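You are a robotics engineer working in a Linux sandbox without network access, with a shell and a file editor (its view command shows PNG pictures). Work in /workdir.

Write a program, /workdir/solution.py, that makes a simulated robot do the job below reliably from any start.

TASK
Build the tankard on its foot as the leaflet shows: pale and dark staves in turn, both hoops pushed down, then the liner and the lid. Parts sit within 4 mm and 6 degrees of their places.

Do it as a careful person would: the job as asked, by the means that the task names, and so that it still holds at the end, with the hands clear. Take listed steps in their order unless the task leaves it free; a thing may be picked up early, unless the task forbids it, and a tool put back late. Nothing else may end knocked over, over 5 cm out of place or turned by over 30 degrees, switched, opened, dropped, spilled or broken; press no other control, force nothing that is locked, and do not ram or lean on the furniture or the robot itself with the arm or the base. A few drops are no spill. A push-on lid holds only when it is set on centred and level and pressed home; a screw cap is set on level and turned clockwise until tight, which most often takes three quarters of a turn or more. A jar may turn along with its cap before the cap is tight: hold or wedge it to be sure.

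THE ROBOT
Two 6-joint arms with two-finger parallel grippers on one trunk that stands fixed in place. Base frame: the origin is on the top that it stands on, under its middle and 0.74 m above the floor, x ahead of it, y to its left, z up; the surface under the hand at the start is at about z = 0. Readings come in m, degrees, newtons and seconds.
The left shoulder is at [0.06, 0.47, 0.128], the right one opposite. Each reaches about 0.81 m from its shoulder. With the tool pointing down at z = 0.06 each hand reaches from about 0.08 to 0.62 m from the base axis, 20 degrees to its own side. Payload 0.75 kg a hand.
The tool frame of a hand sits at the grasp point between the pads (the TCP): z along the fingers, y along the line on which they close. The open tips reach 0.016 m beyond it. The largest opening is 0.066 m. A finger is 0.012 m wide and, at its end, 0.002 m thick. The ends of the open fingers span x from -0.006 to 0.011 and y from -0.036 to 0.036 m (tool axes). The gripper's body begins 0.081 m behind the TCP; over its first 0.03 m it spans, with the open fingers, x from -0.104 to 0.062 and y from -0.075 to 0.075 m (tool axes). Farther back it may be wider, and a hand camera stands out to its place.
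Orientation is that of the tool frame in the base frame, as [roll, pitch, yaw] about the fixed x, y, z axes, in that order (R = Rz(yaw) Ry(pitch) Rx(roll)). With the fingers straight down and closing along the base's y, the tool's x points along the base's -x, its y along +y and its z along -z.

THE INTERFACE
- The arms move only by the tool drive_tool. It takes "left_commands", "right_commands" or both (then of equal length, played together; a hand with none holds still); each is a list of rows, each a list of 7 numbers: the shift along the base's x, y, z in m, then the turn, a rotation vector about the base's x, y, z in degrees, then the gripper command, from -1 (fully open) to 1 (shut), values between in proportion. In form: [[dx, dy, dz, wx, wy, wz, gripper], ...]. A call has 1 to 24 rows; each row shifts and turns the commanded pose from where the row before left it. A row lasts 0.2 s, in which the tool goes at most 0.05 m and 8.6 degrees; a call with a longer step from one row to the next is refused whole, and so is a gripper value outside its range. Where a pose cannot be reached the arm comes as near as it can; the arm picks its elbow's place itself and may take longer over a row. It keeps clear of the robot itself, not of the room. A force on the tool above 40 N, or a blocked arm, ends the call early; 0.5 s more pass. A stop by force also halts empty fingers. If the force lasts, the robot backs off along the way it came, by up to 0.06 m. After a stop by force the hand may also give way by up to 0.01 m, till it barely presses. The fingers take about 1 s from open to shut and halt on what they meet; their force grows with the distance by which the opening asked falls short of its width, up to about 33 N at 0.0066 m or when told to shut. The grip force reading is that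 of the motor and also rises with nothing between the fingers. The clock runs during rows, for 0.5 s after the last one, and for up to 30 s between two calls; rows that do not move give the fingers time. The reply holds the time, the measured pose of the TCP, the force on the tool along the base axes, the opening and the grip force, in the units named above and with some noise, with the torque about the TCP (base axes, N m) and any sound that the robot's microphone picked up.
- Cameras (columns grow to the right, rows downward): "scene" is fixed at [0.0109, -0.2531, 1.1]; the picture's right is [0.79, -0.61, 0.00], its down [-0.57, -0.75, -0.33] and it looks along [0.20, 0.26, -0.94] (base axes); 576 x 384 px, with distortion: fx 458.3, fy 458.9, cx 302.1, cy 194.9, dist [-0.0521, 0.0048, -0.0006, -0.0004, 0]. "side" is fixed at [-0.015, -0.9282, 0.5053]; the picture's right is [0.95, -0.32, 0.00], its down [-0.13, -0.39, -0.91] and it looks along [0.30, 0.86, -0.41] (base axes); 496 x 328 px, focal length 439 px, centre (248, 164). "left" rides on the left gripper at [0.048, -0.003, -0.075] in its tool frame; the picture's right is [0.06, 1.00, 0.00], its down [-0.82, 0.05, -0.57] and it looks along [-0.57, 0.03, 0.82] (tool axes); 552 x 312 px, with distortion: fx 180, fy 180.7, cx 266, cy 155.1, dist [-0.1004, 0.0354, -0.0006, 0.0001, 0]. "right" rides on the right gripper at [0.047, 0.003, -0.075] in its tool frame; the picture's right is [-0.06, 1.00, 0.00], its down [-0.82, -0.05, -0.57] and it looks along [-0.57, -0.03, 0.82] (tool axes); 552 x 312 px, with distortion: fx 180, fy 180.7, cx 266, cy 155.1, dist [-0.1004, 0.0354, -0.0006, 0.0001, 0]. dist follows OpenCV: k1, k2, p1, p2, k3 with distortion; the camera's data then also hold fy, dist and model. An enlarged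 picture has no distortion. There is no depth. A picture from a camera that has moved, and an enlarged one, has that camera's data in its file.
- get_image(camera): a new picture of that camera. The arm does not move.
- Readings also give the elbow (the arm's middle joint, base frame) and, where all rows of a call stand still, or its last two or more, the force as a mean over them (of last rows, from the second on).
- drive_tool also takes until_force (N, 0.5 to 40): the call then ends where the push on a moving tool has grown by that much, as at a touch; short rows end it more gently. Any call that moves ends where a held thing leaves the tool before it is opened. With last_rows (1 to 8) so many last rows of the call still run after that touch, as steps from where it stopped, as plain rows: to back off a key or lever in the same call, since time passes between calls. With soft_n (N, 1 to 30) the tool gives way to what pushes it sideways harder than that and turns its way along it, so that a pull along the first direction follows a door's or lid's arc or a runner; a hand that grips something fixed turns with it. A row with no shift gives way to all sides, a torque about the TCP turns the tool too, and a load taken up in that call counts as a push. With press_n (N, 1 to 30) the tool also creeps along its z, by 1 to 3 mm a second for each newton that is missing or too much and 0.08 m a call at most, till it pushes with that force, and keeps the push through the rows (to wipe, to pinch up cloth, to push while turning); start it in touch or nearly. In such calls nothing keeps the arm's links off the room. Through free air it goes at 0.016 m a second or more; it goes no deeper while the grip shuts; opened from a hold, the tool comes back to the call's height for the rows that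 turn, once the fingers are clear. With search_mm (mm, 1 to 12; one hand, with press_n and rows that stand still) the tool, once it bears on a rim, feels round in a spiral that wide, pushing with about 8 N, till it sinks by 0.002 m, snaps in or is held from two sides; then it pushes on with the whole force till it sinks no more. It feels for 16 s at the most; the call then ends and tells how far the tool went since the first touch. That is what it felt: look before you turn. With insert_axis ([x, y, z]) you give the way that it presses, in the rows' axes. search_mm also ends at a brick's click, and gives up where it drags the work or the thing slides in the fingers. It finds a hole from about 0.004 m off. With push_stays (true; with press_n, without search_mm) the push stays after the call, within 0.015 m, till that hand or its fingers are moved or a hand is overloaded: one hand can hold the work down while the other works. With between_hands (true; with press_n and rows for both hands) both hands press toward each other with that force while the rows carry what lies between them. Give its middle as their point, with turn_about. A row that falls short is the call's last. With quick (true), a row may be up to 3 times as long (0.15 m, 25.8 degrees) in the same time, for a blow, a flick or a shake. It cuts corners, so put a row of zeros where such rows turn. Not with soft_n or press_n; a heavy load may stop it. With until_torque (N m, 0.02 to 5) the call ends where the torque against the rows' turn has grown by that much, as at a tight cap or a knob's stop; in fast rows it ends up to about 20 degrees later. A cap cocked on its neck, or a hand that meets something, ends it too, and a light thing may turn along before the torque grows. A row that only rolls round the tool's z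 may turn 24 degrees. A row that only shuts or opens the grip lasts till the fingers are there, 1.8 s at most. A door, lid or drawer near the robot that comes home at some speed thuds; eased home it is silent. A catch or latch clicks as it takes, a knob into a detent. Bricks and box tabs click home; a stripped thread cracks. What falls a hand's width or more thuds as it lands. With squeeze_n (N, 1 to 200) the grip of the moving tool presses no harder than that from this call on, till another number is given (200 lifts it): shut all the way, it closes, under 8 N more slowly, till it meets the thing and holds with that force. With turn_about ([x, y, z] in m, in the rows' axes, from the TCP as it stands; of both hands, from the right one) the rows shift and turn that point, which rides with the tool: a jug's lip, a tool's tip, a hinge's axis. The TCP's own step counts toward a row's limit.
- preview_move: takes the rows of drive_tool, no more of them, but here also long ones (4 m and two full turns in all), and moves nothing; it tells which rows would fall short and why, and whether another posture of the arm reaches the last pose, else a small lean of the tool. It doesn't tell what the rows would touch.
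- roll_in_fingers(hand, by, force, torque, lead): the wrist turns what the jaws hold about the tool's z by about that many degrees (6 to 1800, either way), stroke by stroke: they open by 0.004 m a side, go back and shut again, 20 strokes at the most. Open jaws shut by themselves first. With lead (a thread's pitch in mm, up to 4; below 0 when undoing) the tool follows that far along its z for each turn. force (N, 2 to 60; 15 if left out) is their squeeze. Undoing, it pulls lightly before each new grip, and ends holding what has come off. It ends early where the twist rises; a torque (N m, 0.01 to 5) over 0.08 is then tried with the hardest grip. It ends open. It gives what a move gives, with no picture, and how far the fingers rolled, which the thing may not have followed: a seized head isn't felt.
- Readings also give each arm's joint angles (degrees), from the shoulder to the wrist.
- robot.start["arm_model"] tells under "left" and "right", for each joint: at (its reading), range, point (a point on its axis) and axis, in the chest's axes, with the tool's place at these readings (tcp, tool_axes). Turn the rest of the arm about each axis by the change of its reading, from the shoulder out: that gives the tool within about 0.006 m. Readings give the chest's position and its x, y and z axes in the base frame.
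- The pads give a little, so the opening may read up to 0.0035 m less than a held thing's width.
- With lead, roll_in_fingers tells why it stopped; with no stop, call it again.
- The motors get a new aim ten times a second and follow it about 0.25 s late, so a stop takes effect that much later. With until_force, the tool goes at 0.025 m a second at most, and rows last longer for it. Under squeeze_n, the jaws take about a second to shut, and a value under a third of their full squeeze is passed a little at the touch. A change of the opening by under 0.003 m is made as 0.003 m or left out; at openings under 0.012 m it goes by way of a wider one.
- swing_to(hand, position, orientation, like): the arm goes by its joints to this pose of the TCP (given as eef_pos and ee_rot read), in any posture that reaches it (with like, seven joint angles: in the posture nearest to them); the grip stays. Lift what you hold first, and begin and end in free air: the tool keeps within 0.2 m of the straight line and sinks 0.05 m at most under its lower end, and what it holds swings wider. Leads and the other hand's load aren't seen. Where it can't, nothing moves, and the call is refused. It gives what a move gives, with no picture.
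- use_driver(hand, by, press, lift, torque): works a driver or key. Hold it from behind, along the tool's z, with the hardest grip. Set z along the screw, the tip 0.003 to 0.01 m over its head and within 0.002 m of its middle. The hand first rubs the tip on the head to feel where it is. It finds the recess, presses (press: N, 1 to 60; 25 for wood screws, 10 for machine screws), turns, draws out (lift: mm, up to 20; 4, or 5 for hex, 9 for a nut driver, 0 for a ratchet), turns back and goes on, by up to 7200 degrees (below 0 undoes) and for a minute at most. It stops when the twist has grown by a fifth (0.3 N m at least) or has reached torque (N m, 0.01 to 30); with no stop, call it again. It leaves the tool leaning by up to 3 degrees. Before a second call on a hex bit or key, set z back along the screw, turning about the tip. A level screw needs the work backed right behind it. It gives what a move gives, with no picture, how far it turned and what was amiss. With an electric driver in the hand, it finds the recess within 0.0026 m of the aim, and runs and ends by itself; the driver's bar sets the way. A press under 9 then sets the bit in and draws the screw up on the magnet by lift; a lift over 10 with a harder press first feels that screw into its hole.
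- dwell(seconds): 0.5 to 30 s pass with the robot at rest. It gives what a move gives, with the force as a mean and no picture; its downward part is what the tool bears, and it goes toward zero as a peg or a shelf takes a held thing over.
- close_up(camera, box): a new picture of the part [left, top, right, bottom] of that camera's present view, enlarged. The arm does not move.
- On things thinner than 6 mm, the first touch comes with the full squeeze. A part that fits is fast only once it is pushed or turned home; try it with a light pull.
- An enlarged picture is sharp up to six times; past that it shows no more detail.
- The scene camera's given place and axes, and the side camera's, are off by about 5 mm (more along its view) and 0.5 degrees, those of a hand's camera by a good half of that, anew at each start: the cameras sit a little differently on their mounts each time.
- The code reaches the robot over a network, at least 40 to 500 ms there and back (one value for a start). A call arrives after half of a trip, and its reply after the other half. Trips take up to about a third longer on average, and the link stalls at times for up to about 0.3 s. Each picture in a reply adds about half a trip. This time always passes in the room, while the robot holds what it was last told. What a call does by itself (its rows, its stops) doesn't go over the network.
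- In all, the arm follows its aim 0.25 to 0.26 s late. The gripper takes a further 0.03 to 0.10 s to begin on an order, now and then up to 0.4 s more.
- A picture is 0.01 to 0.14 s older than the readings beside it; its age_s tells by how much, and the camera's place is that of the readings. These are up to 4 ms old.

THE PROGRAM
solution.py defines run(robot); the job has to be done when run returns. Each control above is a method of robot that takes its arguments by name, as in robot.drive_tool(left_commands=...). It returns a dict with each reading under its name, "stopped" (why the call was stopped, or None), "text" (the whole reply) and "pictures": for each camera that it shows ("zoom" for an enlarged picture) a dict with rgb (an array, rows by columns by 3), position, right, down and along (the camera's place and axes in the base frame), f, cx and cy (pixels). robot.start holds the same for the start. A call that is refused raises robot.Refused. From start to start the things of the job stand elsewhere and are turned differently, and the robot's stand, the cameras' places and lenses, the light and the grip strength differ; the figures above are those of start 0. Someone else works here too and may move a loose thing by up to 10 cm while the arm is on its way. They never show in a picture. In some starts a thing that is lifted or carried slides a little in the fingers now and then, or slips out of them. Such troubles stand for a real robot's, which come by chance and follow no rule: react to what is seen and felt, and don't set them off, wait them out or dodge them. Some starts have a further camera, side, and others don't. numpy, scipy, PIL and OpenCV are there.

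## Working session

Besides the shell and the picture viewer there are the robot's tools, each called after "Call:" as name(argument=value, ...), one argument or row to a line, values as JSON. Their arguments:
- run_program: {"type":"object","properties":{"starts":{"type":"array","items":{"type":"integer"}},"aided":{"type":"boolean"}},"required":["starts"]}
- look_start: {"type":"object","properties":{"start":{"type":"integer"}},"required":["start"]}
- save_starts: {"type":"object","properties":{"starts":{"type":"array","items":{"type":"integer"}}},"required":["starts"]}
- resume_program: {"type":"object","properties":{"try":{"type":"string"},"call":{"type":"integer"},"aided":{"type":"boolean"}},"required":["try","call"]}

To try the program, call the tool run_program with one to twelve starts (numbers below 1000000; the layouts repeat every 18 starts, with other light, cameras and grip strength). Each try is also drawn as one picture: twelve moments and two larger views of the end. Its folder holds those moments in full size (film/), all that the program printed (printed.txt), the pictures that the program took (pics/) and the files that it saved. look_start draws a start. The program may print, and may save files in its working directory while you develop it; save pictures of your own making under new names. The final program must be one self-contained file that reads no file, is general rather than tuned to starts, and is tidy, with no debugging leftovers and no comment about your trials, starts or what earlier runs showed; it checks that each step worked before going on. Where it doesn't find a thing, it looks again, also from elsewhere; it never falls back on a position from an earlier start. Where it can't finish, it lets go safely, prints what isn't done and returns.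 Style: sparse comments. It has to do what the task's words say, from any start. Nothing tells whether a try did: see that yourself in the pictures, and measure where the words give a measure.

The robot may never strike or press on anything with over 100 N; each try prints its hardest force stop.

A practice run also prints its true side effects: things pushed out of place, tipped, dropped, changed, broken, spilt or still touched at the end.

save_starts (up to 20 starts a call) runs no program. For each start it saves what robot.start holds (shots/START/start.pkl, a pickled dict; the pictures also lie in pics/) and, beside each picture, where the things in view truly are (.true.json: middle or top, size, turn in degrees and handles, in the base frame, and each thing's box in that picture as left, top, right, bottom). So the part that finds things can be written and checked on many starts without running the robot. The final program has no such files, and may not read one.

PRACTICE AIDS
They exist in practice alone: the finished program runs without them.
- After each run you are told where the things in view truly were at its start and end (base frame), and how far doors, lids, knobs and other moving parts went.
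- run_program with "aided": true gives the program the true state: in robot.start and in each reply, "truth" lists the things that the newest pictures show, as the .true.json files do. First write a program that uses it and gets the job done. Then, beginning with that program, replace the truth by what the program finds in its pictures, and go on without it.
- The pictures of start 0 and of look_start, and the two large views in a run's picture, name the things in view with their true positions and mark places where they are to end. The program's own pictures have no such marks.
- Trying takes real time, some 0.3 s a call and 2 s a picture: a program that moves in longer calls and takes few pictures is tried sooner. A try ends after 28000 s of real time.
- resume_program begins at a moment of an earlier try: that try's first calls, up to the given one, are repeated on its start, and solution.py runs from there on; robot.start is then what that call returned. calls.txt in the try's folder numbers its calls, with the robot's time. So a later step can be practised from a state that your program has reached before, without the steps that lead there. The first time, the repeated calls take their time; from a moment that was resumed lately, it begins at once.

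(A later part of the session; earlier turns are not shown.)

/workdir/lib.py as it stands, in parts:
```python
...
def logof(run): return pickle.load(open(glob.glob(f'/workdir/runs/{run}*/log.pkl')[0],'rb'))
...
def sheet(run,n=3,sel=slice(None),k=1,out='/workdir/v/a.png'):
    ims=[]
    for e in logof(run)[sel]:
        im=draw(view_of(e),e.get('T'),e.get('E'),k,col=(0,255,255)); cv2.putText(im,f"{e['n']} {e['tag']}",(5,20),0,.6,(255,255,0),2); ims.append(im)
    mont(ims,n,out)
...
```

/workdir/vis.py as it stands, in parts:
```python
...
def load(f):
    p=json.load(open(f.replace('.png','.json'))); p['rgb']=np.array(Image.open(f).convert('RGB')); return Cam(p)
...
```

```bash
cd /workdir; cat src/f_job.py src/g_staves.py src/h_parts.py
```

```text
# ----------------------------------------------------------------- the job

STAVE_FOOT = np.array([0.0065, 0.0, 0.0])
# The far half first. The row grows at both ends.
ORDER = (30, 60, 90, 0, 330, 300, 270, 240, 210, 180, 120, 150)
# Poses of the left hand, mirrored for the right: x, y, z, yaw and tilt.
CALIBRATION_VIEWS = ((-0.06, 0.13, 0.21, 0, 0), (-0.03, 0.1, 0.2, -60, 0), (-0.1, 0.1, 0.19, -10, 20),
                     (-0.02, 0.06, 0.17, -130, 5), (-0.04, 0.02, 0.16, -50, 25))
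SEARCH_VIEWS = ((-0.03, 0.35, 0.31, -90, 0), (-0.03, 0.26, 0.31, -90, 5), (-0.2, 0.18, 0.31, -90, 0), (0.07, 0.33, 0.3, -60, 5),
                (-0.18, 0.32, 0.31, -110, 0), (-0.05, 0.2, 0.3, -90, 22), (-0.22, 0.25, 0.31, -20, 0),
                (-0.1, 0.25, 0.31, -20, 0), (0.0, 0.28, 0.3, -10, 10), (0.0, 0.42, 0.31, -80, 0))
# The edge of the shut fingertips that leads when the tool leans.
NIB = TIPS - [0.005, 0, 0]


class Job:
    def __init__(self, robot):
        self.robot = robot
        self.arms = {1: Arm(robot, "left"), -1: Arm(robot, "right")}
        jig, score = find_jig(View(robot.start["pictures"]["scene"]))
        self.bench = Bench(jig)
        for arm in self.arms.values():
            arm.jig = jig

    # -- getting about

    def other(self, arm):
        return self.arms[-arm.sign]

    def ground(self, arm, margin=0.012, but=None):
        other = self.other(arm)
        return self.bench.ground(margin, but, [apply(other.tool(), other.points())])

    def travel(self, arm, T, margin=0.012):
        arm.travel(T, self.ground(arm, margin))

    def park(self, arm):
        T = pose([-0.1, 0.33 * arm.sign, 0.22], DOWN)
        if norm((arm.tool() - T)[:3, 3]) > 0.04:
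            self.travel(arm, T)

    def tour(self, arm, views):
        """Stops at each of these views that the arm can reach."""
        for x, y, z, yaw, tilt in views:
            T = pose([x, y * arm.sign, z], rz(rad(yaw * arm.sign)) @ DOWN @ ry(-rad(tilt)))
            if arm.joints_for(T)[1] > 0:
                self.travel(arm, T, 0.02)
                yield

    def strain(self, arm, poses, ground, width):
        """A cost for reaching these poses of the tool with room to spare."""
        reached = [arm.joints_for(T) for T in poses]
        spare = min(spare for _, spare in reached)
        if spare < 0.002:
            return np.inf
        depth = max(ground.depth(apply(T, hand_points(width))).max() for T in poses)
        return np.inf if depth > ground.margin else 1000 * max(0.03 - spare, 0) + 4000 * depth + 3 * abs(reached[0][0][5])

    def easiest(self, arm, choices, ground, width, lifts=(0,)):
        """Of some (cost, pose of the tool), the one with the least cost and strain."""
        return min(((cost + self.strain(arm, [raised(T, z) for z in lifts], ground, width), T) for cost, T in choices),
                   key=lambda choice: choice[0])

    def watch(self, arm):
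        """Puts the open hand where its camera has the tankard's mouth in view."""
        views = [(abs(azimuth - 140) + 300 * r + abs(tilt - 35), pinch(polar(r, rad(azimuth * arm.sign), z), 0, azimuth * arm.sign, tilt))
                 for azimuth in (95, 110, 125, 140) for r, z in ((0.12, 0.17), (0.15, 0.18), (0.18, 0.2)) for tilt in (35, 45)]
        cost, T = self.easiest(arm, views, self.ground(arm, 0.02), OPEN)
        if cost == np.inf:
            raise Trouble(f"the {arm.side} hand has no room to look from")
        self.travel(arm, T)
        arm.set_grip(OPEN)
        self.fix(arm)

    # -- measuring

    def hands(self, but=None):
        return [solid for arm in self.arms.values() for solid in arm.solids(but)]

    def fix(self, arm, views=()):
        view = arm.look()
        before = arm.tool()
        fit = arm.locate([view, *views], self.bench.marks(self.hands()))
        note('fix', arm.side, fit and (fit.count, round(fit.share, 2)), twist_of(inv(before) @ arm.tool()) * [1e3, 1e3, 1e3, 57, 57, 57])
        if not self.bench.racked: keep('fix', view, T=inv(arm.camera()), E=self.bench.marks(self.hands())(arm.camera()[:3, 3]), cam=arm.camera())
        return fit

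    def calibrate(self):
        for side, arm in self.arms.items():
            arm.seat_camera()
            arm.go(raised(arm.tool(), 0.015), pose([-0.1, 0.33 * side, 0.24], DOWN))
        for arm in self.arms.values():
            self.park(self.other(arm))
            for _ in self.tour(arm, CALIBRATION_VIEWS):
                self.fix(arm)

    def see(self, arm, shape, T, spread, but=None, view=None):
        """Fits a thing that is thought to be at T; the fit, in the camera's frame, also has the picture and the pose found."""
        seen = inv(arm.camera()) @ T
        view = view or arm.zoom(apply(seen, shape.points), 6 + 400 * np.sqrt(spread[2, 2]))
        solids = self.hands(shape) + self.bench.solids(but)

        def model(eye):
            return unhidden(shape.edges(eye), eye, solids, T)
        fit = search([view], model, seen, spread)
        fit.view, fit.pose = view, arm.camera() @ fit.T
        note('see', arm.side, fit.count, round(fit.share, 2), fit.x * [1e3, 1e3, 1e3, 57, 57, 57])
        keep('see', view, T=fit.T, T0=seen, E=model(inv(fit.T)[:3, 3]), cam=arm.camera())
        return fit

    def see_held(self, arm):
        """Measures how the load sits in the fingers; gives the picture."""
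        T, tips = arm.tool() @ arm.held, inv(arm.held) @ pose(TIPS - [0, 0, 0.003])
        spread = spread_of([0.002, 0.0012, 0.002], [1, 3, 1.5], tips)
        fit = self.see(arm, arm.load, T, spread)
        if fit.share < 0.45:
            fit = self.see(arm, arm.load, T, spread_of([0.005, 0.002, 0.006], [3, 10, 4], tips), view=fit.view)
        if fit.share < 0.35:
            raise Trouble("it is not seen in the fingers")
        arm.held = arm.seat() @ fit.T
        return fit.view

    def measure(self, arm, watcher):
        """Measures where the hand is and how its load sits, also from the side if the other hand watches."""
        view = self.see_held(arm)
        self.fix(arm, [view])
        if watcher:
            T, spread = arm.tool() @ arm.held, spread_of(0.002, 2, inv(arm.held) @ pose(TIPS))
            fits = [self.see(arm, arm.load, T, spread, view=view), self.see(watcher, arm.load, T, spread)]
            step = fuse([fit for fit in fits if fit.share > 0.4], spread)
            note('fused', twist_of(step) * [1e3, 1e3, 1e3, 57, 57, 57])
            arm.held = arm.held @ step

    # -- handling

    def grip(self, arm, shape, source, grasp, back, width):
        """Closes in on a thing from back and takes it."""
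        T = source @ grasp
        arm.go(moved(T, back * 0.009), step=0.015)
        arm.settle(T, TIPS, 0, back * 0.007, 0.001)
        if abs(apply(arm.tool(), TIPS)[2] - apply(T, TIPS)[2]) > 0.002:
            arm.sink(TIPS, apply(T, TIPS)[2])
        opening = arm.width
        arm.set_grip(0, wait=4)
        note('width', arm.width * 1e3, (apply(arm.tool(), TIPS) - apply(T, TIPS)) * 1e3)
        if not 0.4 * width < arm.width < width + 0.004:
            self.let_go(arm, opening)
            raise Lost("the fingers missed it")
        arm.load, arm.held, arm.gripped = shape, inv(arm.tool()) @ source, arm.width

    def enter(self, arm, mouth, point, wait, back, depth, tolerance, watcher=None):
        """Brings the load from its pose wait into an opening at mouth, till its point is some depth down."""
        level, above = apply(mouth, point)[2], 0.01 if watcher else 0.007

        def sunk():
            T = arm.tool() @ arm.held
            return level - apply(T, point)[2] - (0.04 * lean(T) if watcher else 0)

        for attempt in range(5):
            self.measure(arm, watcher)
            lead, to_tool = apply(arm.held, point), inv(arm.held)
            arm.go(moved(mouth, back + UP * (above + 0.001)) @ to_tool, step=0.01)
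            arm.settle(mouth @ to_tool, lead, above, back, tolerance)
            for push in (0.004, 0.006):
                arm.sink(lead, level - depth - push, rest=2)
                note('entry', twist_of(inv(mouth) @ arm.tool() @ arm.held) * [1e3, 1e3, 1e3, 57, 57, 57])
                if watcher and sunk() > depth:
                    self.measure(arm, watcher)
                    note('entry', twist_of(inv(mouth) @ arm.tool() @ arm.held) * [1e3, 1e3, 1e3, 57, 57, 57])
                if sunk() > depth:
                    return
            arm.go(raised(arm.tool(), 0.008 + max(0, sunk())), wait @ to_tool, step=0.01, gently=True)
        raise Trouble("it does not go in")

    def lower(self, arm, home, point):
        """Takes the load down to its place; tells how far its point has stayed above."""
        def short():
            return (apply(arm.tool() @ arm.held, point) - apply(home, point))[2]

        arm.go(raised(home, -0.001) @ inv(arm.held), step=0.004, rest=2)
        note('seat', twist_of(inv(home) @ arm.tool() @ arm.held) * [1e3, 1e3, 1e3, 57, 57, 57], arm.force)
        if short() > 0.0015:
            arm.sink(apply(arm.held, point), apply(home, point)[2] - 0.003, rest=2)
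            note('seat', twist_of(inv(home) @ arm.tool() @ arm.held) * [1e3, 1e3, 1e3, 57, 57, 57], arm.force)
        return short()

    def let_go(self, arm, opening):
        arm.load = None
        arm.set_grip(opening, wait=3)
        T = arm.tool()
        arm.go(moved(T, unit(UP - T[:3, 2]) * 0.035), step=0.012, gently=True)

    # -- the staves

    def stave_grasp(self, arm, source, angle):
        """The cost and the grasp with which this arm takes a stave from source to a slot, or None."""
        slot, choices = slot_place(angle), []
        for side, tilt in itertools.product((1, -1), range(0, 31, 5)):
            crowded = any(T is not source and a == (angle + 30 * side) % 360 for a, T in self.bench.standing.items())
            grasp = pinch([0.0045, 0, STAVE_LENGTH - 0.013], 0.001, 90 * side, tilt)
            spare = min(arm.joints_for(T @ grasp)[1] for T in (source, raised(source, 0.035), slot, raised(slot, 0.03)))
            if spare > 0.003:
                choices.append((tilt + crowded * (tilt + 3) + 1500 * max(0.025 - spare, 0), grasp))
        return min(choices, key=lambda choice: choice[0], default=None)

    def plan_stave(self, angle):
        """Which stave goes to a slot, and its legs as (arm, slot, grasp). Out of reach, it waits in a free slot."""
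        side = 1 if angle % 60 == 0 else -1
        arm, other = self.arms[side], self.arms[-side]
        staves = [(12 * key[1], key, source) for key, source in self.bench.racked.items() if key[0] == side]
        plans = [(found[0] - far, key, [(arm, angle, found[1])])
                 for far, key, source in staves if (found := self.stave_grasp(arm, source, angle))]
        for via in set(ORDER) - set(self.bench.standing) - {angle} if not plans else ():
            second = self.stave_grasp(other, slot_place(via), angle)
            near = sum((via + d) % 360 in self.bench.standing for d in (30, -30))
            plans += [(first[0] + second[0] + 50 * near - far, key, [(arm, via, first[1]), (other, angle, second[1])])
                      for far, key, source in staves if second and (first := self.stave_grasp(arm, source, via))]
        if not plans:
            raise Trouble(f"no stave can be brought to the slot at {angle} degrees")
        return min(plans, key=lambda plan: plan[0])[1:]

    def pick_stave(self, arm, shelf, key, grasp):
        source = shelf[key]
        back = unit(UP - (source @ grasp)[:3, 2])
        arm.set_grip(0.03)
        self.travel(arm, moved(source @ grasp, back * 0.035))
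        self.fix(arm)
        self.grip(arm, STAVE, source, grasp, back, 0.009)
        del shelf[key]
        arm.go(raised(arm.tool(), 0.034), step=0.01, gently=True)

    def place_stave(self, arm, angle):
        slot = slot_place(angle)
        aside = slot[:3, 1] * sum(s for s in (1, -1) if (angle + 30 * s) % 360 not in self.bench.standing)
        away = slot[:3, 0] + aside if aside.any() else 2 * slot[:3, 0]
        mouth = moved(slot, UP * (BOSS_TOP - GROOVE_FLOOR) + aside * 0.0008)
        wait = moved(mouth, UP * 0.016 + away * 0.012)
        self.travel(arm, wait @ inv(arm.held))
        self.enter(arm, mouth, STAVE_FOOT, wait, (UP + away) * 0.004, 0.004, 0.0006)
        self.lower(arm, moved(slot, -aside * 0.0004), STAVE_FOOT)
        self.let_go(arm, 0.024)
        self.see(arm, STAVE, slot, spread_of([0.0005, 0.0015, 0.004], 1.5))
        self.bench.standing[angle] = slot

    def build_staves(self):
        for angle in ORDER:
            key, legs = self.plan_stave(angle)
            note('PLAN', angle, key, [(a.side, v, round(deg(np.arccos(-g[2, 2])))) for a, v, g in legs])
            shelf = self.bench.racked
            for arm, slot, grasp in legs:
                self.park(self.other(arm))
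                self.pick_stave(arm, shelf, key, grasp)
                self.place_stave(arm, slot)
                shelf, key = self.bench.standing, slot

    # -- the loose parts

    def scan(self, arm):
        """Looks from here for the parts whose places are not known."""
        view, bench = arm.look(), self.bench
        keep('scan', view, cam=arm.camera())
        for name in ("handle hoop", "plain hoop", "liner", "lid"):
            if name in bench.loose or name in bench.fitted:
                continue
            part, ground = PARTS[name], bench.ground(0.02)

            def free(P):
                return ((ground.near[..., -1][ground.cells(P)] < 0.021) & (norm(P, axis=-1) > 0.075)
                        & (norm((P - arm.camera()[:3, 3])[..., :2], axis=-1) < 0.4))
            for T in spot(view, arm.camera(), arm.clear, free, part):
                X = apply(inv(arm.camera()) @ T, part.shape.points)
                if (view.shows(X) & arm.clear(X)).mean() > 0.7:
                    fit = self.see(arm, part.shape, T, spread_of([0.005, 0.005, 0.002], [1.5, 1.5, 6], inv(pose(R=T[:3, :3]))))
                    note('SPOT', name, T[:3, 3] * 1e3, fit.pose[:3, 3] * 1e3, round(fit.share, 2))
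                    if fit.share > 0.5 and fit.count > 40:
                        bench.loose[name] = fit.pose
                        break

    def find(self, name):
        """Looks for a part, and for the others that lie on its side."""
        for side in np.array([1, -1, 1]) * PARTS[name].side:
            arm = self.arms[side]
            if name in self.bench.loose:
                return
            self.park(self.other(arm))
            arm.set_grip(OPEN)
            for k, _ in enumerate(self.tour(arm, SEARCH_VIEWS)):
                self.scan(arm)
                missing = [n for n in PARTS if PARTS[n].side == side and n not in (*self.bench.loose, *self.bench.fitted)]
                if name in self.bench.loose and (not missing or k > 3):
                    return
        raise Trouble(f"the {name} was not found")

    def plan_part(self, name):
        """The arm, the part's pose as the grasp meets it, the grasp, and the part's pose at its place."""
        part, T = PARTS[name], self.bench.loose[name]
        ground, plans = self.bench.ground(0.008, T), []
        for arm, (cost, grasp) in itertools.product(self.arms.values(), part.grasps):
            lifts = part.mouth - part.home[2, 3] + np.array([0.025, 0])
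            there, home = self.easiest(arm, [(0, part.home @ S @ grasp) for S in part.same], ground, part.opening, lifts)
            if there < np.inf:
                here, source = self.easiest(arm, [(0, T @ S @ grasp) for S in part.same], ground, part.opening, (0.04, 0))
                plans.append((cost + here + there + 20 * (arm.sign != part.side), arm, source @ inv(grasp), grasp, home @ inv(grasp)))
        cost, *plan = min(plans, key=lambda plan: plan[0], default=(np.inf,))
        if cost == np.inf:
            raise Trouble(f"the {name} cannot be taken as it lies")
        note('PLAN', name, cost, plan[0].side, deg(np.arccos(-plan[2][2, 2])), deg(heading(plan[1])), (plan[3] @ plan[2])[:2, 3] * 1e3)
        return plan

    def pick_part(self, arm, name, source, grasp):
        part, loose = PARTS[name], self.bench.loose
        back = unit(UP - (source @ grasp)[:3, 2])
        self.park(self.other(arm))
        arm.set_grip(part.opening)
        self.travel(arm, moved(source @ grasp, back * 0.04))
        level = inv(pose(R=source[:3, :3]))
        fit = self.see(arm, part.shape, source, spread_of([0.004, 0.004, 0.002], [1, 1, 3], level), loose[name])
        del loose[name]
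        if fit.share < 0.45:
            raise Lost(f"the {name} has been moved")
        self.grip(arm, part.shape, fit.pose, grasp, back, part.width)
        arm.go(raised(arm.tool(), 0.035), step=0.01, gently=True)
        self.see_held(arm)

    def place_part(self, arm, name, home):
        part, watcher = PARTS[name], self.other(arm)
        mouth = raised(home, part.mouth - home[2, 3])
        wait = raised(mouth, 0.035 if arm.joints_for(raised(mouth, 0.035) @ inv(arm.held))[1] > 0.002 else 0.025)
        self.travel(arm, wait @ inv(arm.held), 0.024)
        self.watch(watcher)
        self.enter(arm, mouth, np.zeros(3), wait, UP * 0.005, part.depth, 0.0008, watcher)
        if "hoop" not in name:
            self.lower(arm, home, np.zeros(3))
        if name == "lid":
            arm.sink(apply(arm.held, np.zeros(3)), home[2, 3] - 0.01, rest=2)
            arm.sink(apply(arm.held, np.zeros(3)), home[2, 3], rest=1)
        self.let_go(arm, part.width + (0.01 if name == "plain hoop" else 0.018))
        self.bench.fitted[name] = mouth
        self.watch(arm)

    def inspect(self, name):
        """Measures with both cameras how a part sits on the tankard; tells whether it is home."""
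        part, fitted = PARTS[name], self.bench.fitted
        span = part.mouth - part.home[2, 3] if "hoop" in name else 0.01
        spread = spread_of([0.0015, 0.0015, 0.004], 3)
        views = [arm.zoom(apply(inv(arm.camera()), np.vstack([apply(raised(part.home, z), part.shape.points) for z in (0, span)])))
                 for arm in self.arms.values()]
        for z in np.arange(0, span + 0.01, 0.012):
            T = raised(part.home, z)
            fits = [self.see(arm, part.shape, T, spread, fitted[name], view) for arm, view in zip(self.arms.values(), views)]
            if min(fit.share for fit in fits) > 0.4 and sum(fit.share for fit in fits) > 1:
                fitted[name] = T @ fuse(fits, spread)
                miss = twist_of(inv(part.home) @ fitted[name])
                note('INSPECT', name, miss * [1e3, 1e3, 1e3, 57, 57, 57])
                return norm(miss[:3]) < 0.0028 and norm(miss[3:]) < rad(4)
        del fitted[name]
        raise Lost(f"the {name} is not on the tankard")

    def push(self, arm, name):
        """Pushes a hoop down with the shut fingertips, as near its highest point as the arm allows."""
        part, T = PARTS[name], self.bench.fitted[name]
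        choices = []
        for azimuth, tilt in itertools.product(np.arange(50, 171, 15) * arm.sign, (25, 35)):
            way = polar(1, rad(azimuth))
            top = apply(T, T[:3, :3].T @ way * (part.inner + 0.0005) + UP * 0.016)
            R = pinch(top, 0, azimuth, tilt)[:3, :3]
            if name == "plain hoop" or abs(azimuth + 90) > 20:
                choices.append((tilt - 5000 * top[2], pose(top - R @ NIB, R)))
        cost, P = self.easiest(arm, choices, self.ground(arm, 0.008, T), 0, (0.02,))
        out = unit(P[:3, 3] * [1, 1, 0])
        arm.set_grip(0)
        self.travel(arm, moved(P, out * 0.02 + UP * 0.02))
        self.fix(arm)
        arm.settle(P, NIB, 0.008, (out + UP) * 0.005, 0.001)
        top = apply(P, NIB)[2]
        arm.sink(NIB, max(part.home[2, 3] + 0.016, top - 0.01) - 0.008, rest=2)
        note('PUSH', name, arm.side, cost, (apply(arm.tool(), NIB) - apply(P, NIB)) @ np.c_[out, np.cross(UP, out), UP] * 1e3, arm.force)
        arm.go(moved(raised(arm.tool(), 0.01), out * 0.004), moved(P, out * 0.02 + UP * 0.02), step=0.01, gently=True)
        self.watch(arm)

    def drive_home(self, name):
        self.inspect(name)
        side = -1 if self.bench.fitted[name][1, 2] > 0.02 else 1
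        for k in range(8):
            self.push(self.arms[side * (-1) ** k], name)
            if self.inspect(name):
                return
        raise Trouble(f"the {name} does not go down")

    def fit_part(self, name):
        for attempt in range(5):
            try:
                self.find(name)
                arm, source, grasp, home = self.plan_part(name)
                self.pick_part(arm, name, source, grasp)
                self.place_part(arm, name, home)
                if "hoop" in name:
                    self.drive_home(name)
                elif not self.inspect(name):
                    raise Trouble(f"the {name} does not sit right")
                return
            except Lost as lost:
                note('LOST', str(lost))
        raise Trouble(f"the {name} was lost too often")
```

```bash
cd /workdir; cat mk.sh mkr.sh dev_tail.py e10.py e11.py lib.py; ls; ls runs
```

```text
#!/bin/bash
# dev build: src + experiment file + logging tail
cd /workdir; cat src/*.py $1 dev_tail.py > solution.py; python3 -c "import ast;ast.parse(open('solution.py').read())"
#!/bin/bash
# dev build for resume_program: mkr.sh exp.py job.pkl
cd /workdir; ./mk.sh $1; echo "BLOB='$(base64 -w0 $2)'" >> solution.py
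python3 -c "import pickle;print('call',pickle.load(open('$2','rb'))['n'])"


# ---- dev logging
import pickle
LOG=[]
class Rec:
    def __init__(s,robot): s._r=robot; s.start=robot.start; s.Refused=robot.Refused; s.n=0; s.last=None
    def __getattr__(s,name):
        f=getattr(s._r,name)
        def g(**k):
            r=f(**k); s.n+=1
            if 'truth' in r and r.get('pictures'): s.truth=r['truth']
            if r.get('stopped'): note('STOP',name,r['stopped'])
            if 'left_eef_pos' in r:
                s.last=r
                ex=[l for l in r['text'].split('\n') if not l.startswith(('t:','left','right','chest'))]
                if ex: note('TEXT',ex)
            return r
        return g
REC=None; LINES=[]
def note(*a):
    with np.printoptions(precision=2,suppress=True,linewidth=200):
        LINES.append(f'[{REC.n if REC else 0}] '+' '.join(f'{x:.2f}' if isinstance(x,float) else str(x) for x in a))
def keep(tag,view,**k):
    v=View.__new__(View); v.__dict__.update(view.__dict__); v.rgb=view.rgb.astype(np.uint8)
    LOG.append(dict(tag=tag,n=REC.n,view=v.__dict__,**k))
def run(robot):
    global REC
    REC=Rec(robot)
    try: main(REC)
    except Exception:
        import traceback; LINES.append(traceback.format_exc()); print(traceback.format_exc()[-600:])
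    finally:
        open('log.txt','w').write('\n'.join(LINES)+'\n'); pickle.dump(LOG,open('log.pkl','wb'))
def save_job(job,name='job.pkl'):
    def flat(o):
        return {k:(flat(v) if isinstance(v,View) else v) for k,v in o.__dict__.items() if k not in('robot','rgb','load')}
    d=dict(n=REC.n,arms={s:flat(a) for s,a in job.arms.items()},bench=flat(job.bench))
    pickle.dump(d,open(name,'wb'))
def load_job(robot,blob):
    import base64
    d=pickle.loads(base64.b64decode(blob))
    def make(c,x):
        o=c.__new__(c); o.__dict__.update(x); return o
    REC.n=d["n"]; job=Job.__new__(Job); job.robot=robot; job.bench=make(Bench,{'loose':{},'fitted':{},**d['bench']}); job.arms={}
    for s,x in d['arms'].items():
        a=job.arms[s]=make(Arm,x); a.lens=make(View,x['lens']); a.robot=robot; a.load=None; a.sign=s
    return job

def main(robot):
    job=load_job(robot,BLOB)
    try:
        for name in PARTS:
            if name not in job.bench.fitted:
                job.fit_part(name); save_job(job,name.split()[0]+'.pkl')
        for arm in job.arms.values(): job.park(arm)
    except Trouble as e:
        note('TROUBLE',str(e)); print(e)
        for arm in job.arms.values(): keep('fail',arm.look(),cam=arm.camera())

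def main(robot):
    job=Job(robot); job.calibrate()
    try:
        job.build_staves(); save_job(job)
        for name in PARTS:
            job.fit_part(name); save_job(job,name.split()[0]+'.pkl')
        for arm in job.arms.values(): job.park(arm)
    except Trouble as e:
        note('TROUBLE',str(e)); print(e)
        for arm in job.arms.values(): keep('fail',arm.look(),cam=arm.camera())
import glob,pickle,sys
exec(''.join(open(f).read() for f in sorted(glob.glob('/workdir/src/*.py'))))
from PIL import Image
np.set_printoptions(precision=2,suppress=True,linewidth=200)
class Fake:
    def __init__(s,n): s.start=pickle.load(open(f'/workdir/shots/{n}/start.pkl','rb'))
def view_of(e):
    v=View.__new__(View); v.__dict__.update(e['view']); v.rgb=v.rgb.astype(np.float32); return v
def logof(run): return pickle.load(open(glob.glob(f'/workdir/runs/{run}*/log.pkl')[0],'rb'))
def mont(ims,n,out='/workdir/v/a.png'):
    w=max(i.shape[1] for i in ims);h=max(i.shape[0] for i in ims)
    W=np.zeros((h*((len(ims)+n-1)//n),w*n,3),np.uint8)
    for k,i in enumerate(ims): W[h*(k//n):h*(k//n)+i.shape[0],w*(k%n):w*(k%n)+i.shape[1]]=np.clip(i if i.ndim==3 else i[...,None],0,255)
    Image.fromarray(W).save(out)
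def draw(v,T=None,P=None,k=1,im=None,col=(255,255,0)):
    if im is None: im=cv2.resize(v.rgb.astype(np.uint8),None,fx=k,fy=k,interpolation=cv2.INTER_CUBIC)
    if T is not None:
        X=apply(T,P[:,:3])
        for u in v.pixels(X)[v.shows(X,0)]:
            x,y=np.round((u+.5)*k-.5).astype(int); im[y:y+1+(k>1.5),x:x+1+(k>1.5)]=col
    return im
def note(*a): pass
def keep(*a,**k): pass
def sheet(run,n=3,sel=slice(None),k=1,out='/workdir/v/a.png'):
    ims=[]
    for e in logof(run)[sel]:
        im=draw(view_of(e),e.get('T'),e.get('E'),k,col=(0,255,255)); cv2.putText(im,f"{e['n']} {e['tag']}",(5,20),0,.6,(255,255,0),2); ims.append(im)
    mont(ims,n,out)
import json,time
FOOT={0:(.32,-.04),4:(.32,-.04),17:(.32,-.04),6:(.32,.01),15:(.32,.01),2:(.37,-.04),10:(.37,-.04),14:(.37,-.04),13:(.27,.01),16:(.27,-.04)}
def truth_job(n):
    """job with the staves built and the loose parts at their true places"""
    job=Job(Fake(n)); B=job.bench; f=FOOT.get(n,(.37,.01)); th={}
    B.jig=pose([*f,0])
    for a in job.arms.values(): a.jig=B.jig; a.q=a.joints_for(pose([-0.1,0.33*a.sign,0.22],DOWN))[0]
    B.racked={}; B.standing={a:slot_place(a) for a in ORDER}
    for p in glob.glob(f'/workdir/shots/{n}/pics/*.true.json'):
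        for t in json.load(open(p))['things']: th[t['name']]=t
    for name,part in PARTS.items():
        for k,t in th.items():
            if name in k:
                R=rz(rad(t['yaw']))
                if name=='handle hoop': R=R@(ry(rad(-28)) if 20<t['tilt']<40 else rx(np.pi) if t['tilt']>90 else np.eye(3))
                B.loose[name]=pose(np.array(t['centre'])-[*f,0]-R@part.shape.middle,R)
    return job
ba.pkl
ba.py
ba2.pkl
ba2.py
cal0.py
dev_tail.py
e1.py
e10.py
e11.py
e2.py
e3.py
e4.py
e5.py
e6.py
e7.py
e8.py
e9.py
exp_head.py
fing.py
fr.py
fr2.py
kin.py
lib.py
logpics.py
mk.sh
mkr.sh
mont.py
pics
runs
sfit.py
shape.py
shots
solution.py
src
src_old
start0
t1.py
t10.py
t11.py
t2.py
t3.py
t4.py
t5.py
t6.py
t7.py
t8.py
t9.py
v
vis.py
002_start0
003_start8
004_start16
005_start16
006_start1
006_start16
007_start16
008_start16
009_start16
010_start16
011_start0
012_start0
013_start0
013_start1
014_start0
015_start10
015_start12
015_start13
015_start2
015_start3
015_start4
015_start5
015_start8
016_start0
017_start11
017_start12
017_start13
017_start14
017_start15
017_start17
017_start3
017_start6
017_start7
017_start9
018_start0
019_start0
```

```bash
cd /workdir; ls runs/019_start0 runs/019_start0/film; cat runs/019_start0/printed.txt | tail -20; tail -30 runs/019_start0/calls.txt | cut -c1-200; cat runs/019_start0/log.txt | head -70 | cut -c1-140
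```

```text
runs/019_start0:
calls.txt
film
film.png
handle.pkl
log.pkl
log.txt
pics
plain.pkl
printed.txt
solution.py

runs/019_start0/film:
00_563s.png
01_594s.png
02_594s.png
03_629s.png
04_629s.png
05_664s.png
06_664s.png
07_701s.png
08_701s.png
09_739s.png
10_739s.png
11_757s.png
the liner does not sit right
428 715.4 s close_up
429 717.0 s drive_tool
430 718.7 s drive_tool
431 720.5 s drive_tool
432 722.3 s drive_tool
433 722.4 s close_up
434 728.1 s drive_tool
435 731.5 s drive_tool
436 732.3 s drive_tool
437 732.4 s get_image
438 732.7 s close_up
439 733.0 s get_image
440 733.4 s close_up
441 734.8 s drive_tool
442 736.4 s drive_tool
443 738.6 s drive_tool
444 738.7 s close_up
445 739.0 s get_image
446 739.4 s close_up
447 745.0 s drive_tool
448 746.1 s drive_tool
449 747.9 s drive_tool
450 749.5 s drive_tool
451 753.9 s drive_tool
452 755.7 s drive_tool
453 755.8 s get_image
454 756.1 s close_up
455 756.2 s close_up
456 756.8 s get_image
457 756.9 s get_image
[328] see left 31 0.12 [-7.58 17.04  3.1  -0.6  -0.25  3.28]
[328] SPOT handle hoop [ 46. 104.  16.] [ 37.82 120.76  12.9 ] 0.12
[329] see left 25 0.11 [16.11 -5.48 -0.18 -0.57 -0.65 -2.73]
[329] SPOT handle hoop [-18. 108.  16.] [-9.8  93.08 16.18] 0.11
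[330] see left 28 0.12 [-1.89 -0.91  0.13  1.06  0.28  2.68]
[330] SPOT handle hoop [ -2.  120.   22.2] [ -2.91 121.73  21.43] 0.12
[331] see left 149 0.75 [-1.45 -2.48 -1.02 -0.59  1.17  1.05]
[331] SPOT plain hoop [-202.  328.    0.] [-203.45  325.52   -1.02] 0.75
[332] see left 182 0.79 [ 0.5  -2.71  2.13  0.21  0.15  2.2 ]
[332] SPOT liner [  6. 288.   0.] [  6.5  285.29   2.13] 0.79
[333] see left 10 0.09 [ 3.35  2.55  0.08 -0.24  1.8  -0.2 ]
[333] SPOT lid [-406.  272.    0.] [-402.65  274.55    0.08] 0.09
[334] see left 5 0.05 [-1.4   0.2  -0.4   0.18 -0.08 -0.49]
[334] SPOT lid [-402.  352.    0.] [-403.4  352.2   -0.4] 0.05
[334] PLAN plain hoop 23.64 left 0.00 -178.96 [-26.93  39.65]
[337] see left 89 0.58 [-2.33  0.81 -0.57  1.67  1.27  0.38]
[339] settle [ 0.67 -1.17 -0.  ] 0.97 [-0.2  -0.02 -0.24 -0.19  0.13 -0.09] [1 1 1 1 1 1]
[340] settle [ 0.35 -0.36 -0.  ] 0.08 [ 0.05  0.08 -0.09 -0.21  0.03  0.34] [1 0 0 1 0 1]
[341] width 2.50 [-0.44 -0.3  -0.01]
[343] see left 71 0.55 [-0.06 -0.11 -0.11 -0.67  0.3   0.02]
[348] fix right (465, 0.81) [ 0.5   0.75 -0.45 -0.02  0.09 -0.06]
[349] see left 89 0.69 [-0.06 -0.62 -0.13 -1.44  0.32  0.12]
[350] fix left (520, 0.55) [-0.08  0.07  0.58  0.    0.13 -0.  ]
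[350] see left 91 0.71 [ 0.   -0.   -0.01 -0.03  0.02  0.03]
[351] see right 102 0.57 [ 0.99 -3.06 -0.74 -0.77 -1.1   1.45]
[351] fused [ 0.41 -0.18  0.35 -0.39 -0.56  0.06]
[353] settle [-0.03 -1.06  0.  ] 4.83 [-0.18  0.59 -0.13  0.17  0.13 -0.04] [1 1 1 1 1 1]
[354] settle [-0.85 -0.35  0.  ] 3.63 [-0.03  0.45  0.32 -0.   -0.07  0.03] [1 0 0 1 0 1]
[355] settle [-0.4  -0.27 -0.  ] 8.30 [-0.03  0.4  -0.44  0.02  0.51  0.01] [0 1 1 0 1 0]
[356] entry [-0.04  0.03 -8.89 -0.2  -0.65 -0.05]
[357] see left 71 0.67 [-0.3   0.43  0.06 -0.39 -0.04 -0.18]
[358] fix left (366, 0.48) [-0.05 -0.3   0.15  0.05  0.    0.05]
[358] see left 73 0.68 [-0.08 -0.01 -0.09  0.07  0.06 -0.02]
[359] see right 91 0.61 [ 0.13 -0.75 -2.21  0.07 -0.47  0.37]
[359] fused [-0.31  0.56 -1.14  0.07 -0.24 -0.27]
[359] entry [ -0.31   1.11 -10.18  -0.53  -0.98  -0.55]
[364] fix left (341, 0.71) [-0.22  0.39 -0.62  0.21 -0.12 -0.07]
[366] see left 71 0.66 [ 1.73 -1.55 -2.21 -0.48 -0.92 -0.25]
[366] see right 68 0.61 [ 1.4  -0.1  -3.95 -0.07 -0.47 -0.03]
[366] INSPECT plain hoop [ 0.64 -0.88 -2.27  0.07 -0.55 -0.08]
[369] fix left (166, 0.72) [ 0.54  0.09  0.32  0.11 -0.11 -0.09]
[370] settle [-0.26 -0.38  0.  ] 5.88 [-0.15  0.25 -0.14  0.33  0.14  0.04] [1 1 1 1 1 1]
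[371] PUSH plain hoop left inf [-0.67 -0.41  3.5 ] [-8.4 13.3  6.5]
[375] fix left (397, 0.76) [-0.23 -0.49 -0.93  0.11 -0.08  0.09]
[377] see left 67 0.62 [ 0.93 -1.31 -1.59 -0.45 -1.09 -0.28]
[377] see right 69 0.62 [ 1.3   0.03 -3.4  -0.18 -0.15  0.08]
[377] INSPECT plain hoop [ 0.28 -0.87 -1.77 -0.04 -0.47 -0.03]
[382] see right 81 0.28 [-2.06 -4.15 -3.02 -2.33  2.33  3.74]
[382] SPOT handle hoop [  54. -328.   16.] [  57.36 -331.2    19.02] 0.28
[383] see right 233 0.77 [ 2.77 -2.8   1.13 -0.11 -0.65 -0.29]
[383] SPOT handle hoop [  46.  -336.    22.2] [  43.25 -334.03   24.5 ] 0.77
[384] see right 76 0.66 [ 3.79 -0.33 -0.39 -0.92  3.42 -3.09]
[384] SPOT lid [ 174. -320.    0.] [ 177.79 -320.33   -0.39] 0.66
[384] PLAN handle hoop 2.18 right 15.00 -160.33 [  0.   -78.43]
[387] see right 175 0.72 [-1.35 -0.01  0.4  -0.05  0.17 -0.13]
[389] settle [0.43 0.01 0.  ] -0.11 [-0.08 -0.02  0.02  0.09 -0.14  0.12] [1 1 1 1 1 1]
[390] width 15.50 [ 0.21  0.1  -0.5 ]
[392] see right 105 0.76 [ 5.15 -1.28  2.31  1.3  -0.75  0.58]
[396] fix left (366, 0.7) [-0.11  0.02  0.    0.01 -0.02 -0.  ]
[397] see right 104 0.77 [-0.2   1.47 -6.59 -1.63 -4.6  -0.84]
[398] fix right (211, 0.66) [ 0.05 -0.63 -0.1   0.19  0.02  0.14]
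[398] see right 101 0.74 [ 0.87  0.28  0.3   0.24 -0.11 -0.24]
[399] see left 120 0.47 [-5.62  1.98 -4.11  0.78  0.22 -0.78]
[399] fused [-5.6   0.86 -3.01  0.58 -0.08 -0.6 ]
[401] settle [-0.73  0.2  -0.  ] 9.78 [ 0.28 -0.14  0.04 -0.73 -0.06  0.16] [1 1 1 1 1 1]
[402] entry [ 0.68 -0.26 -8.97 -0.31 -0.74  0.26]
[403] see right 74 0.60 [ 3.68  0.31  1.15  0.03 -0.87 -0.31]
[404] fix right (209, 0.73) [ 0.8  -0.2   0.26 -0.06  0.08  0.11]
[404] see right 86 0.70 [ 3.43 -1.1   1.17 -0.21 -0.42  0.97]
[405] see left 71 0.38 [-3.85 -0.23 -4.06 -0.14  0.75  1.47]
```

```bash
cd /workdir; cat > t12.py <<'E'
from lib import *
L=logof('019_start0')
print([(i,e['n'],e['tag']) for i,e in enumerate(L)][-14:])
sheet('019_start0',n=3,sel=slice(-9,None),k=1)
E
python3 t12.py
```

```text
[(50, 437, 'fix'), (51, 438, 'see'), (52, 439, 'fix'), (53, 439, 'see'), (54, 440, 'see'), (55, 444, 'see'), (56, 445, 'fix'), (57, 445, 'see'), (58, 446, 'see'), (59, 453, 'fix'), (60, 455, 'see'), (61, 455, 'see'), (62, 456, 'fail'), (63, 457, 'fail')]
```

View /workdir/v/a.png

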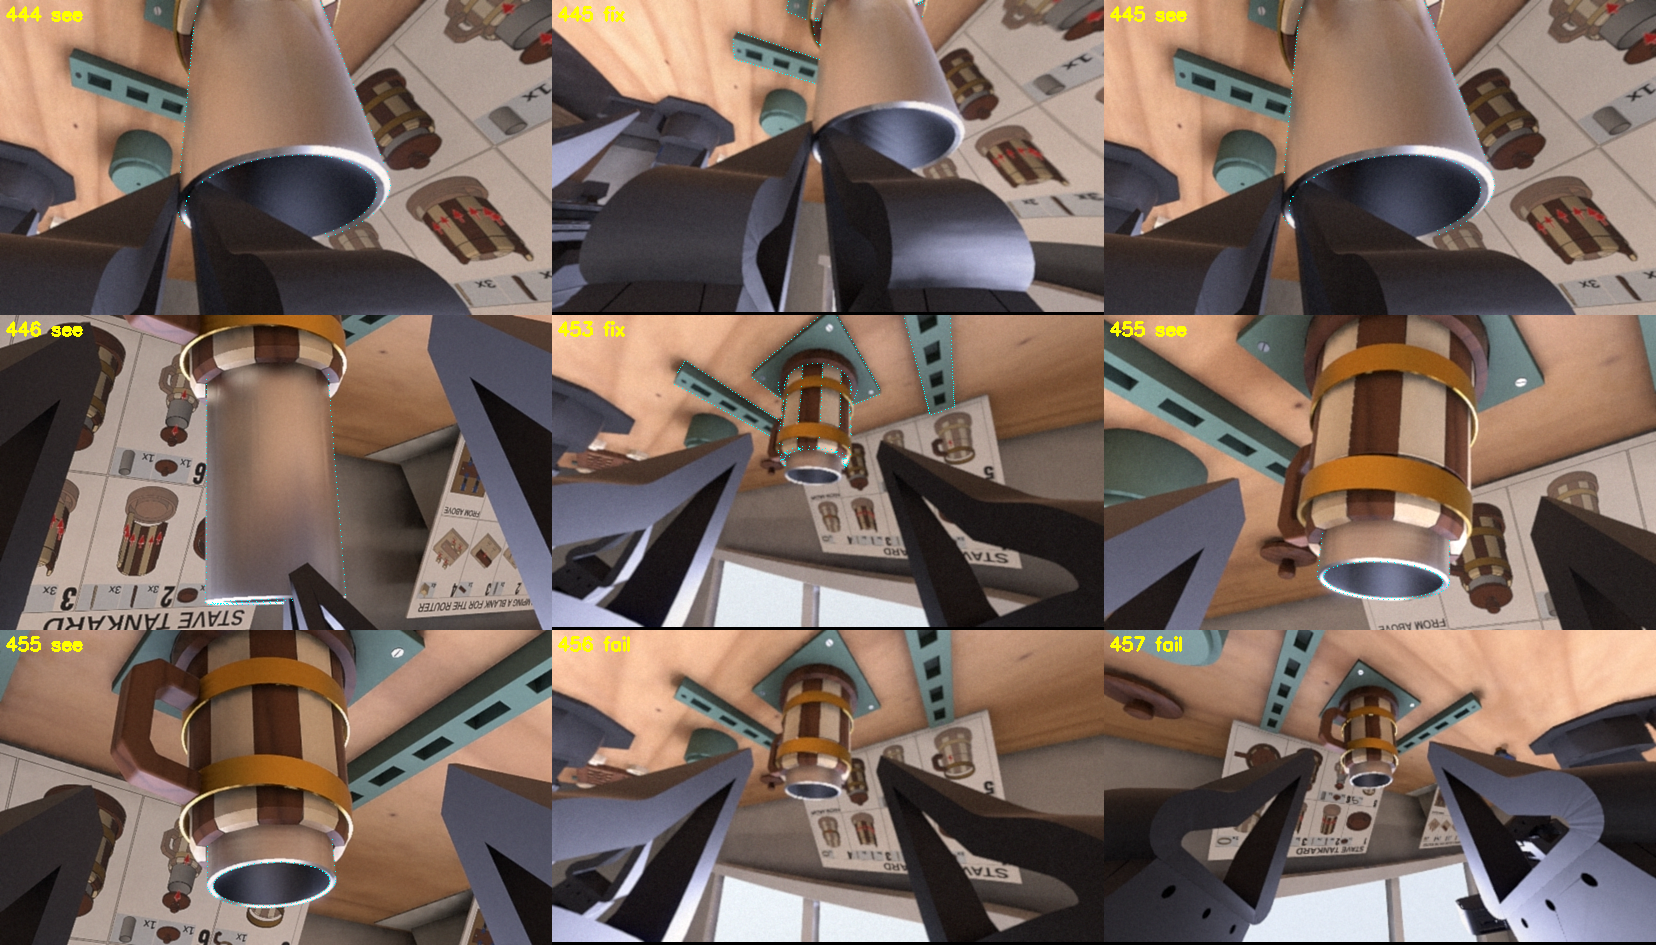

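```bash
cd /workdir; python3 -c "
import json
d=json.load(open('shots/0/pics/000_scene.true.json'))
print(d.keys())
for t in d['things']: print({k:v for k,v in t.items() if k!='box'})
" | cut -c1-260 | awk 'NR<4 || !/stave/'
```

```text
dict_keys(['time_s', 'things'])
{'name': 'pale stave', 'centre': [0.212, 0.105, 0.067], 'size': [0.024, 0.013, 0.125], 'yaw': -180.0, 'tilt': 0, 'foot_top_z': [0.004, 0.129]}
{'name': 'pale stave', 'centre': [0.257, 0.105, 0.067], 'size': [0.024, 0.013, 0.125], 'yaw': -180.0, 'tilt': 0, 'foot_top_z': [0.004, 0.129]}
{'name': 'plain hoop', 'centre': [0.119, 0.286, 0.008], 'size': [0.099, 0.099, 0.016], 'yaw': 166.0, 'tilt': 0, 'foot_top_z': [0.0, 0.016]}
{'name': 'handle hoop', 'centre': [0.339, -0.383, 0.016], 'size': [0.137, 0.095, 0.07], 'yaw': -160.0, 'tilt': 28, 'foot_top_z': [-0.047, 0.079]}
{'name': 'steel liner', 'centre': [0.329, 0.244, 0.064], 'size': [0.068, 0.067, 0.127], 'yaw': 71.0, 'tilt': 0, 'foot_top_z': [0.0, 0.127]}
{'name': 'tankard lid', 'centre': [0.498, -0.362, 0.022], 'size': [0.078, 0.078, 0.043], 'yaw': -164.0, 'tilt': 0, 'foot_top_z': [0.0, 0.043]}
```

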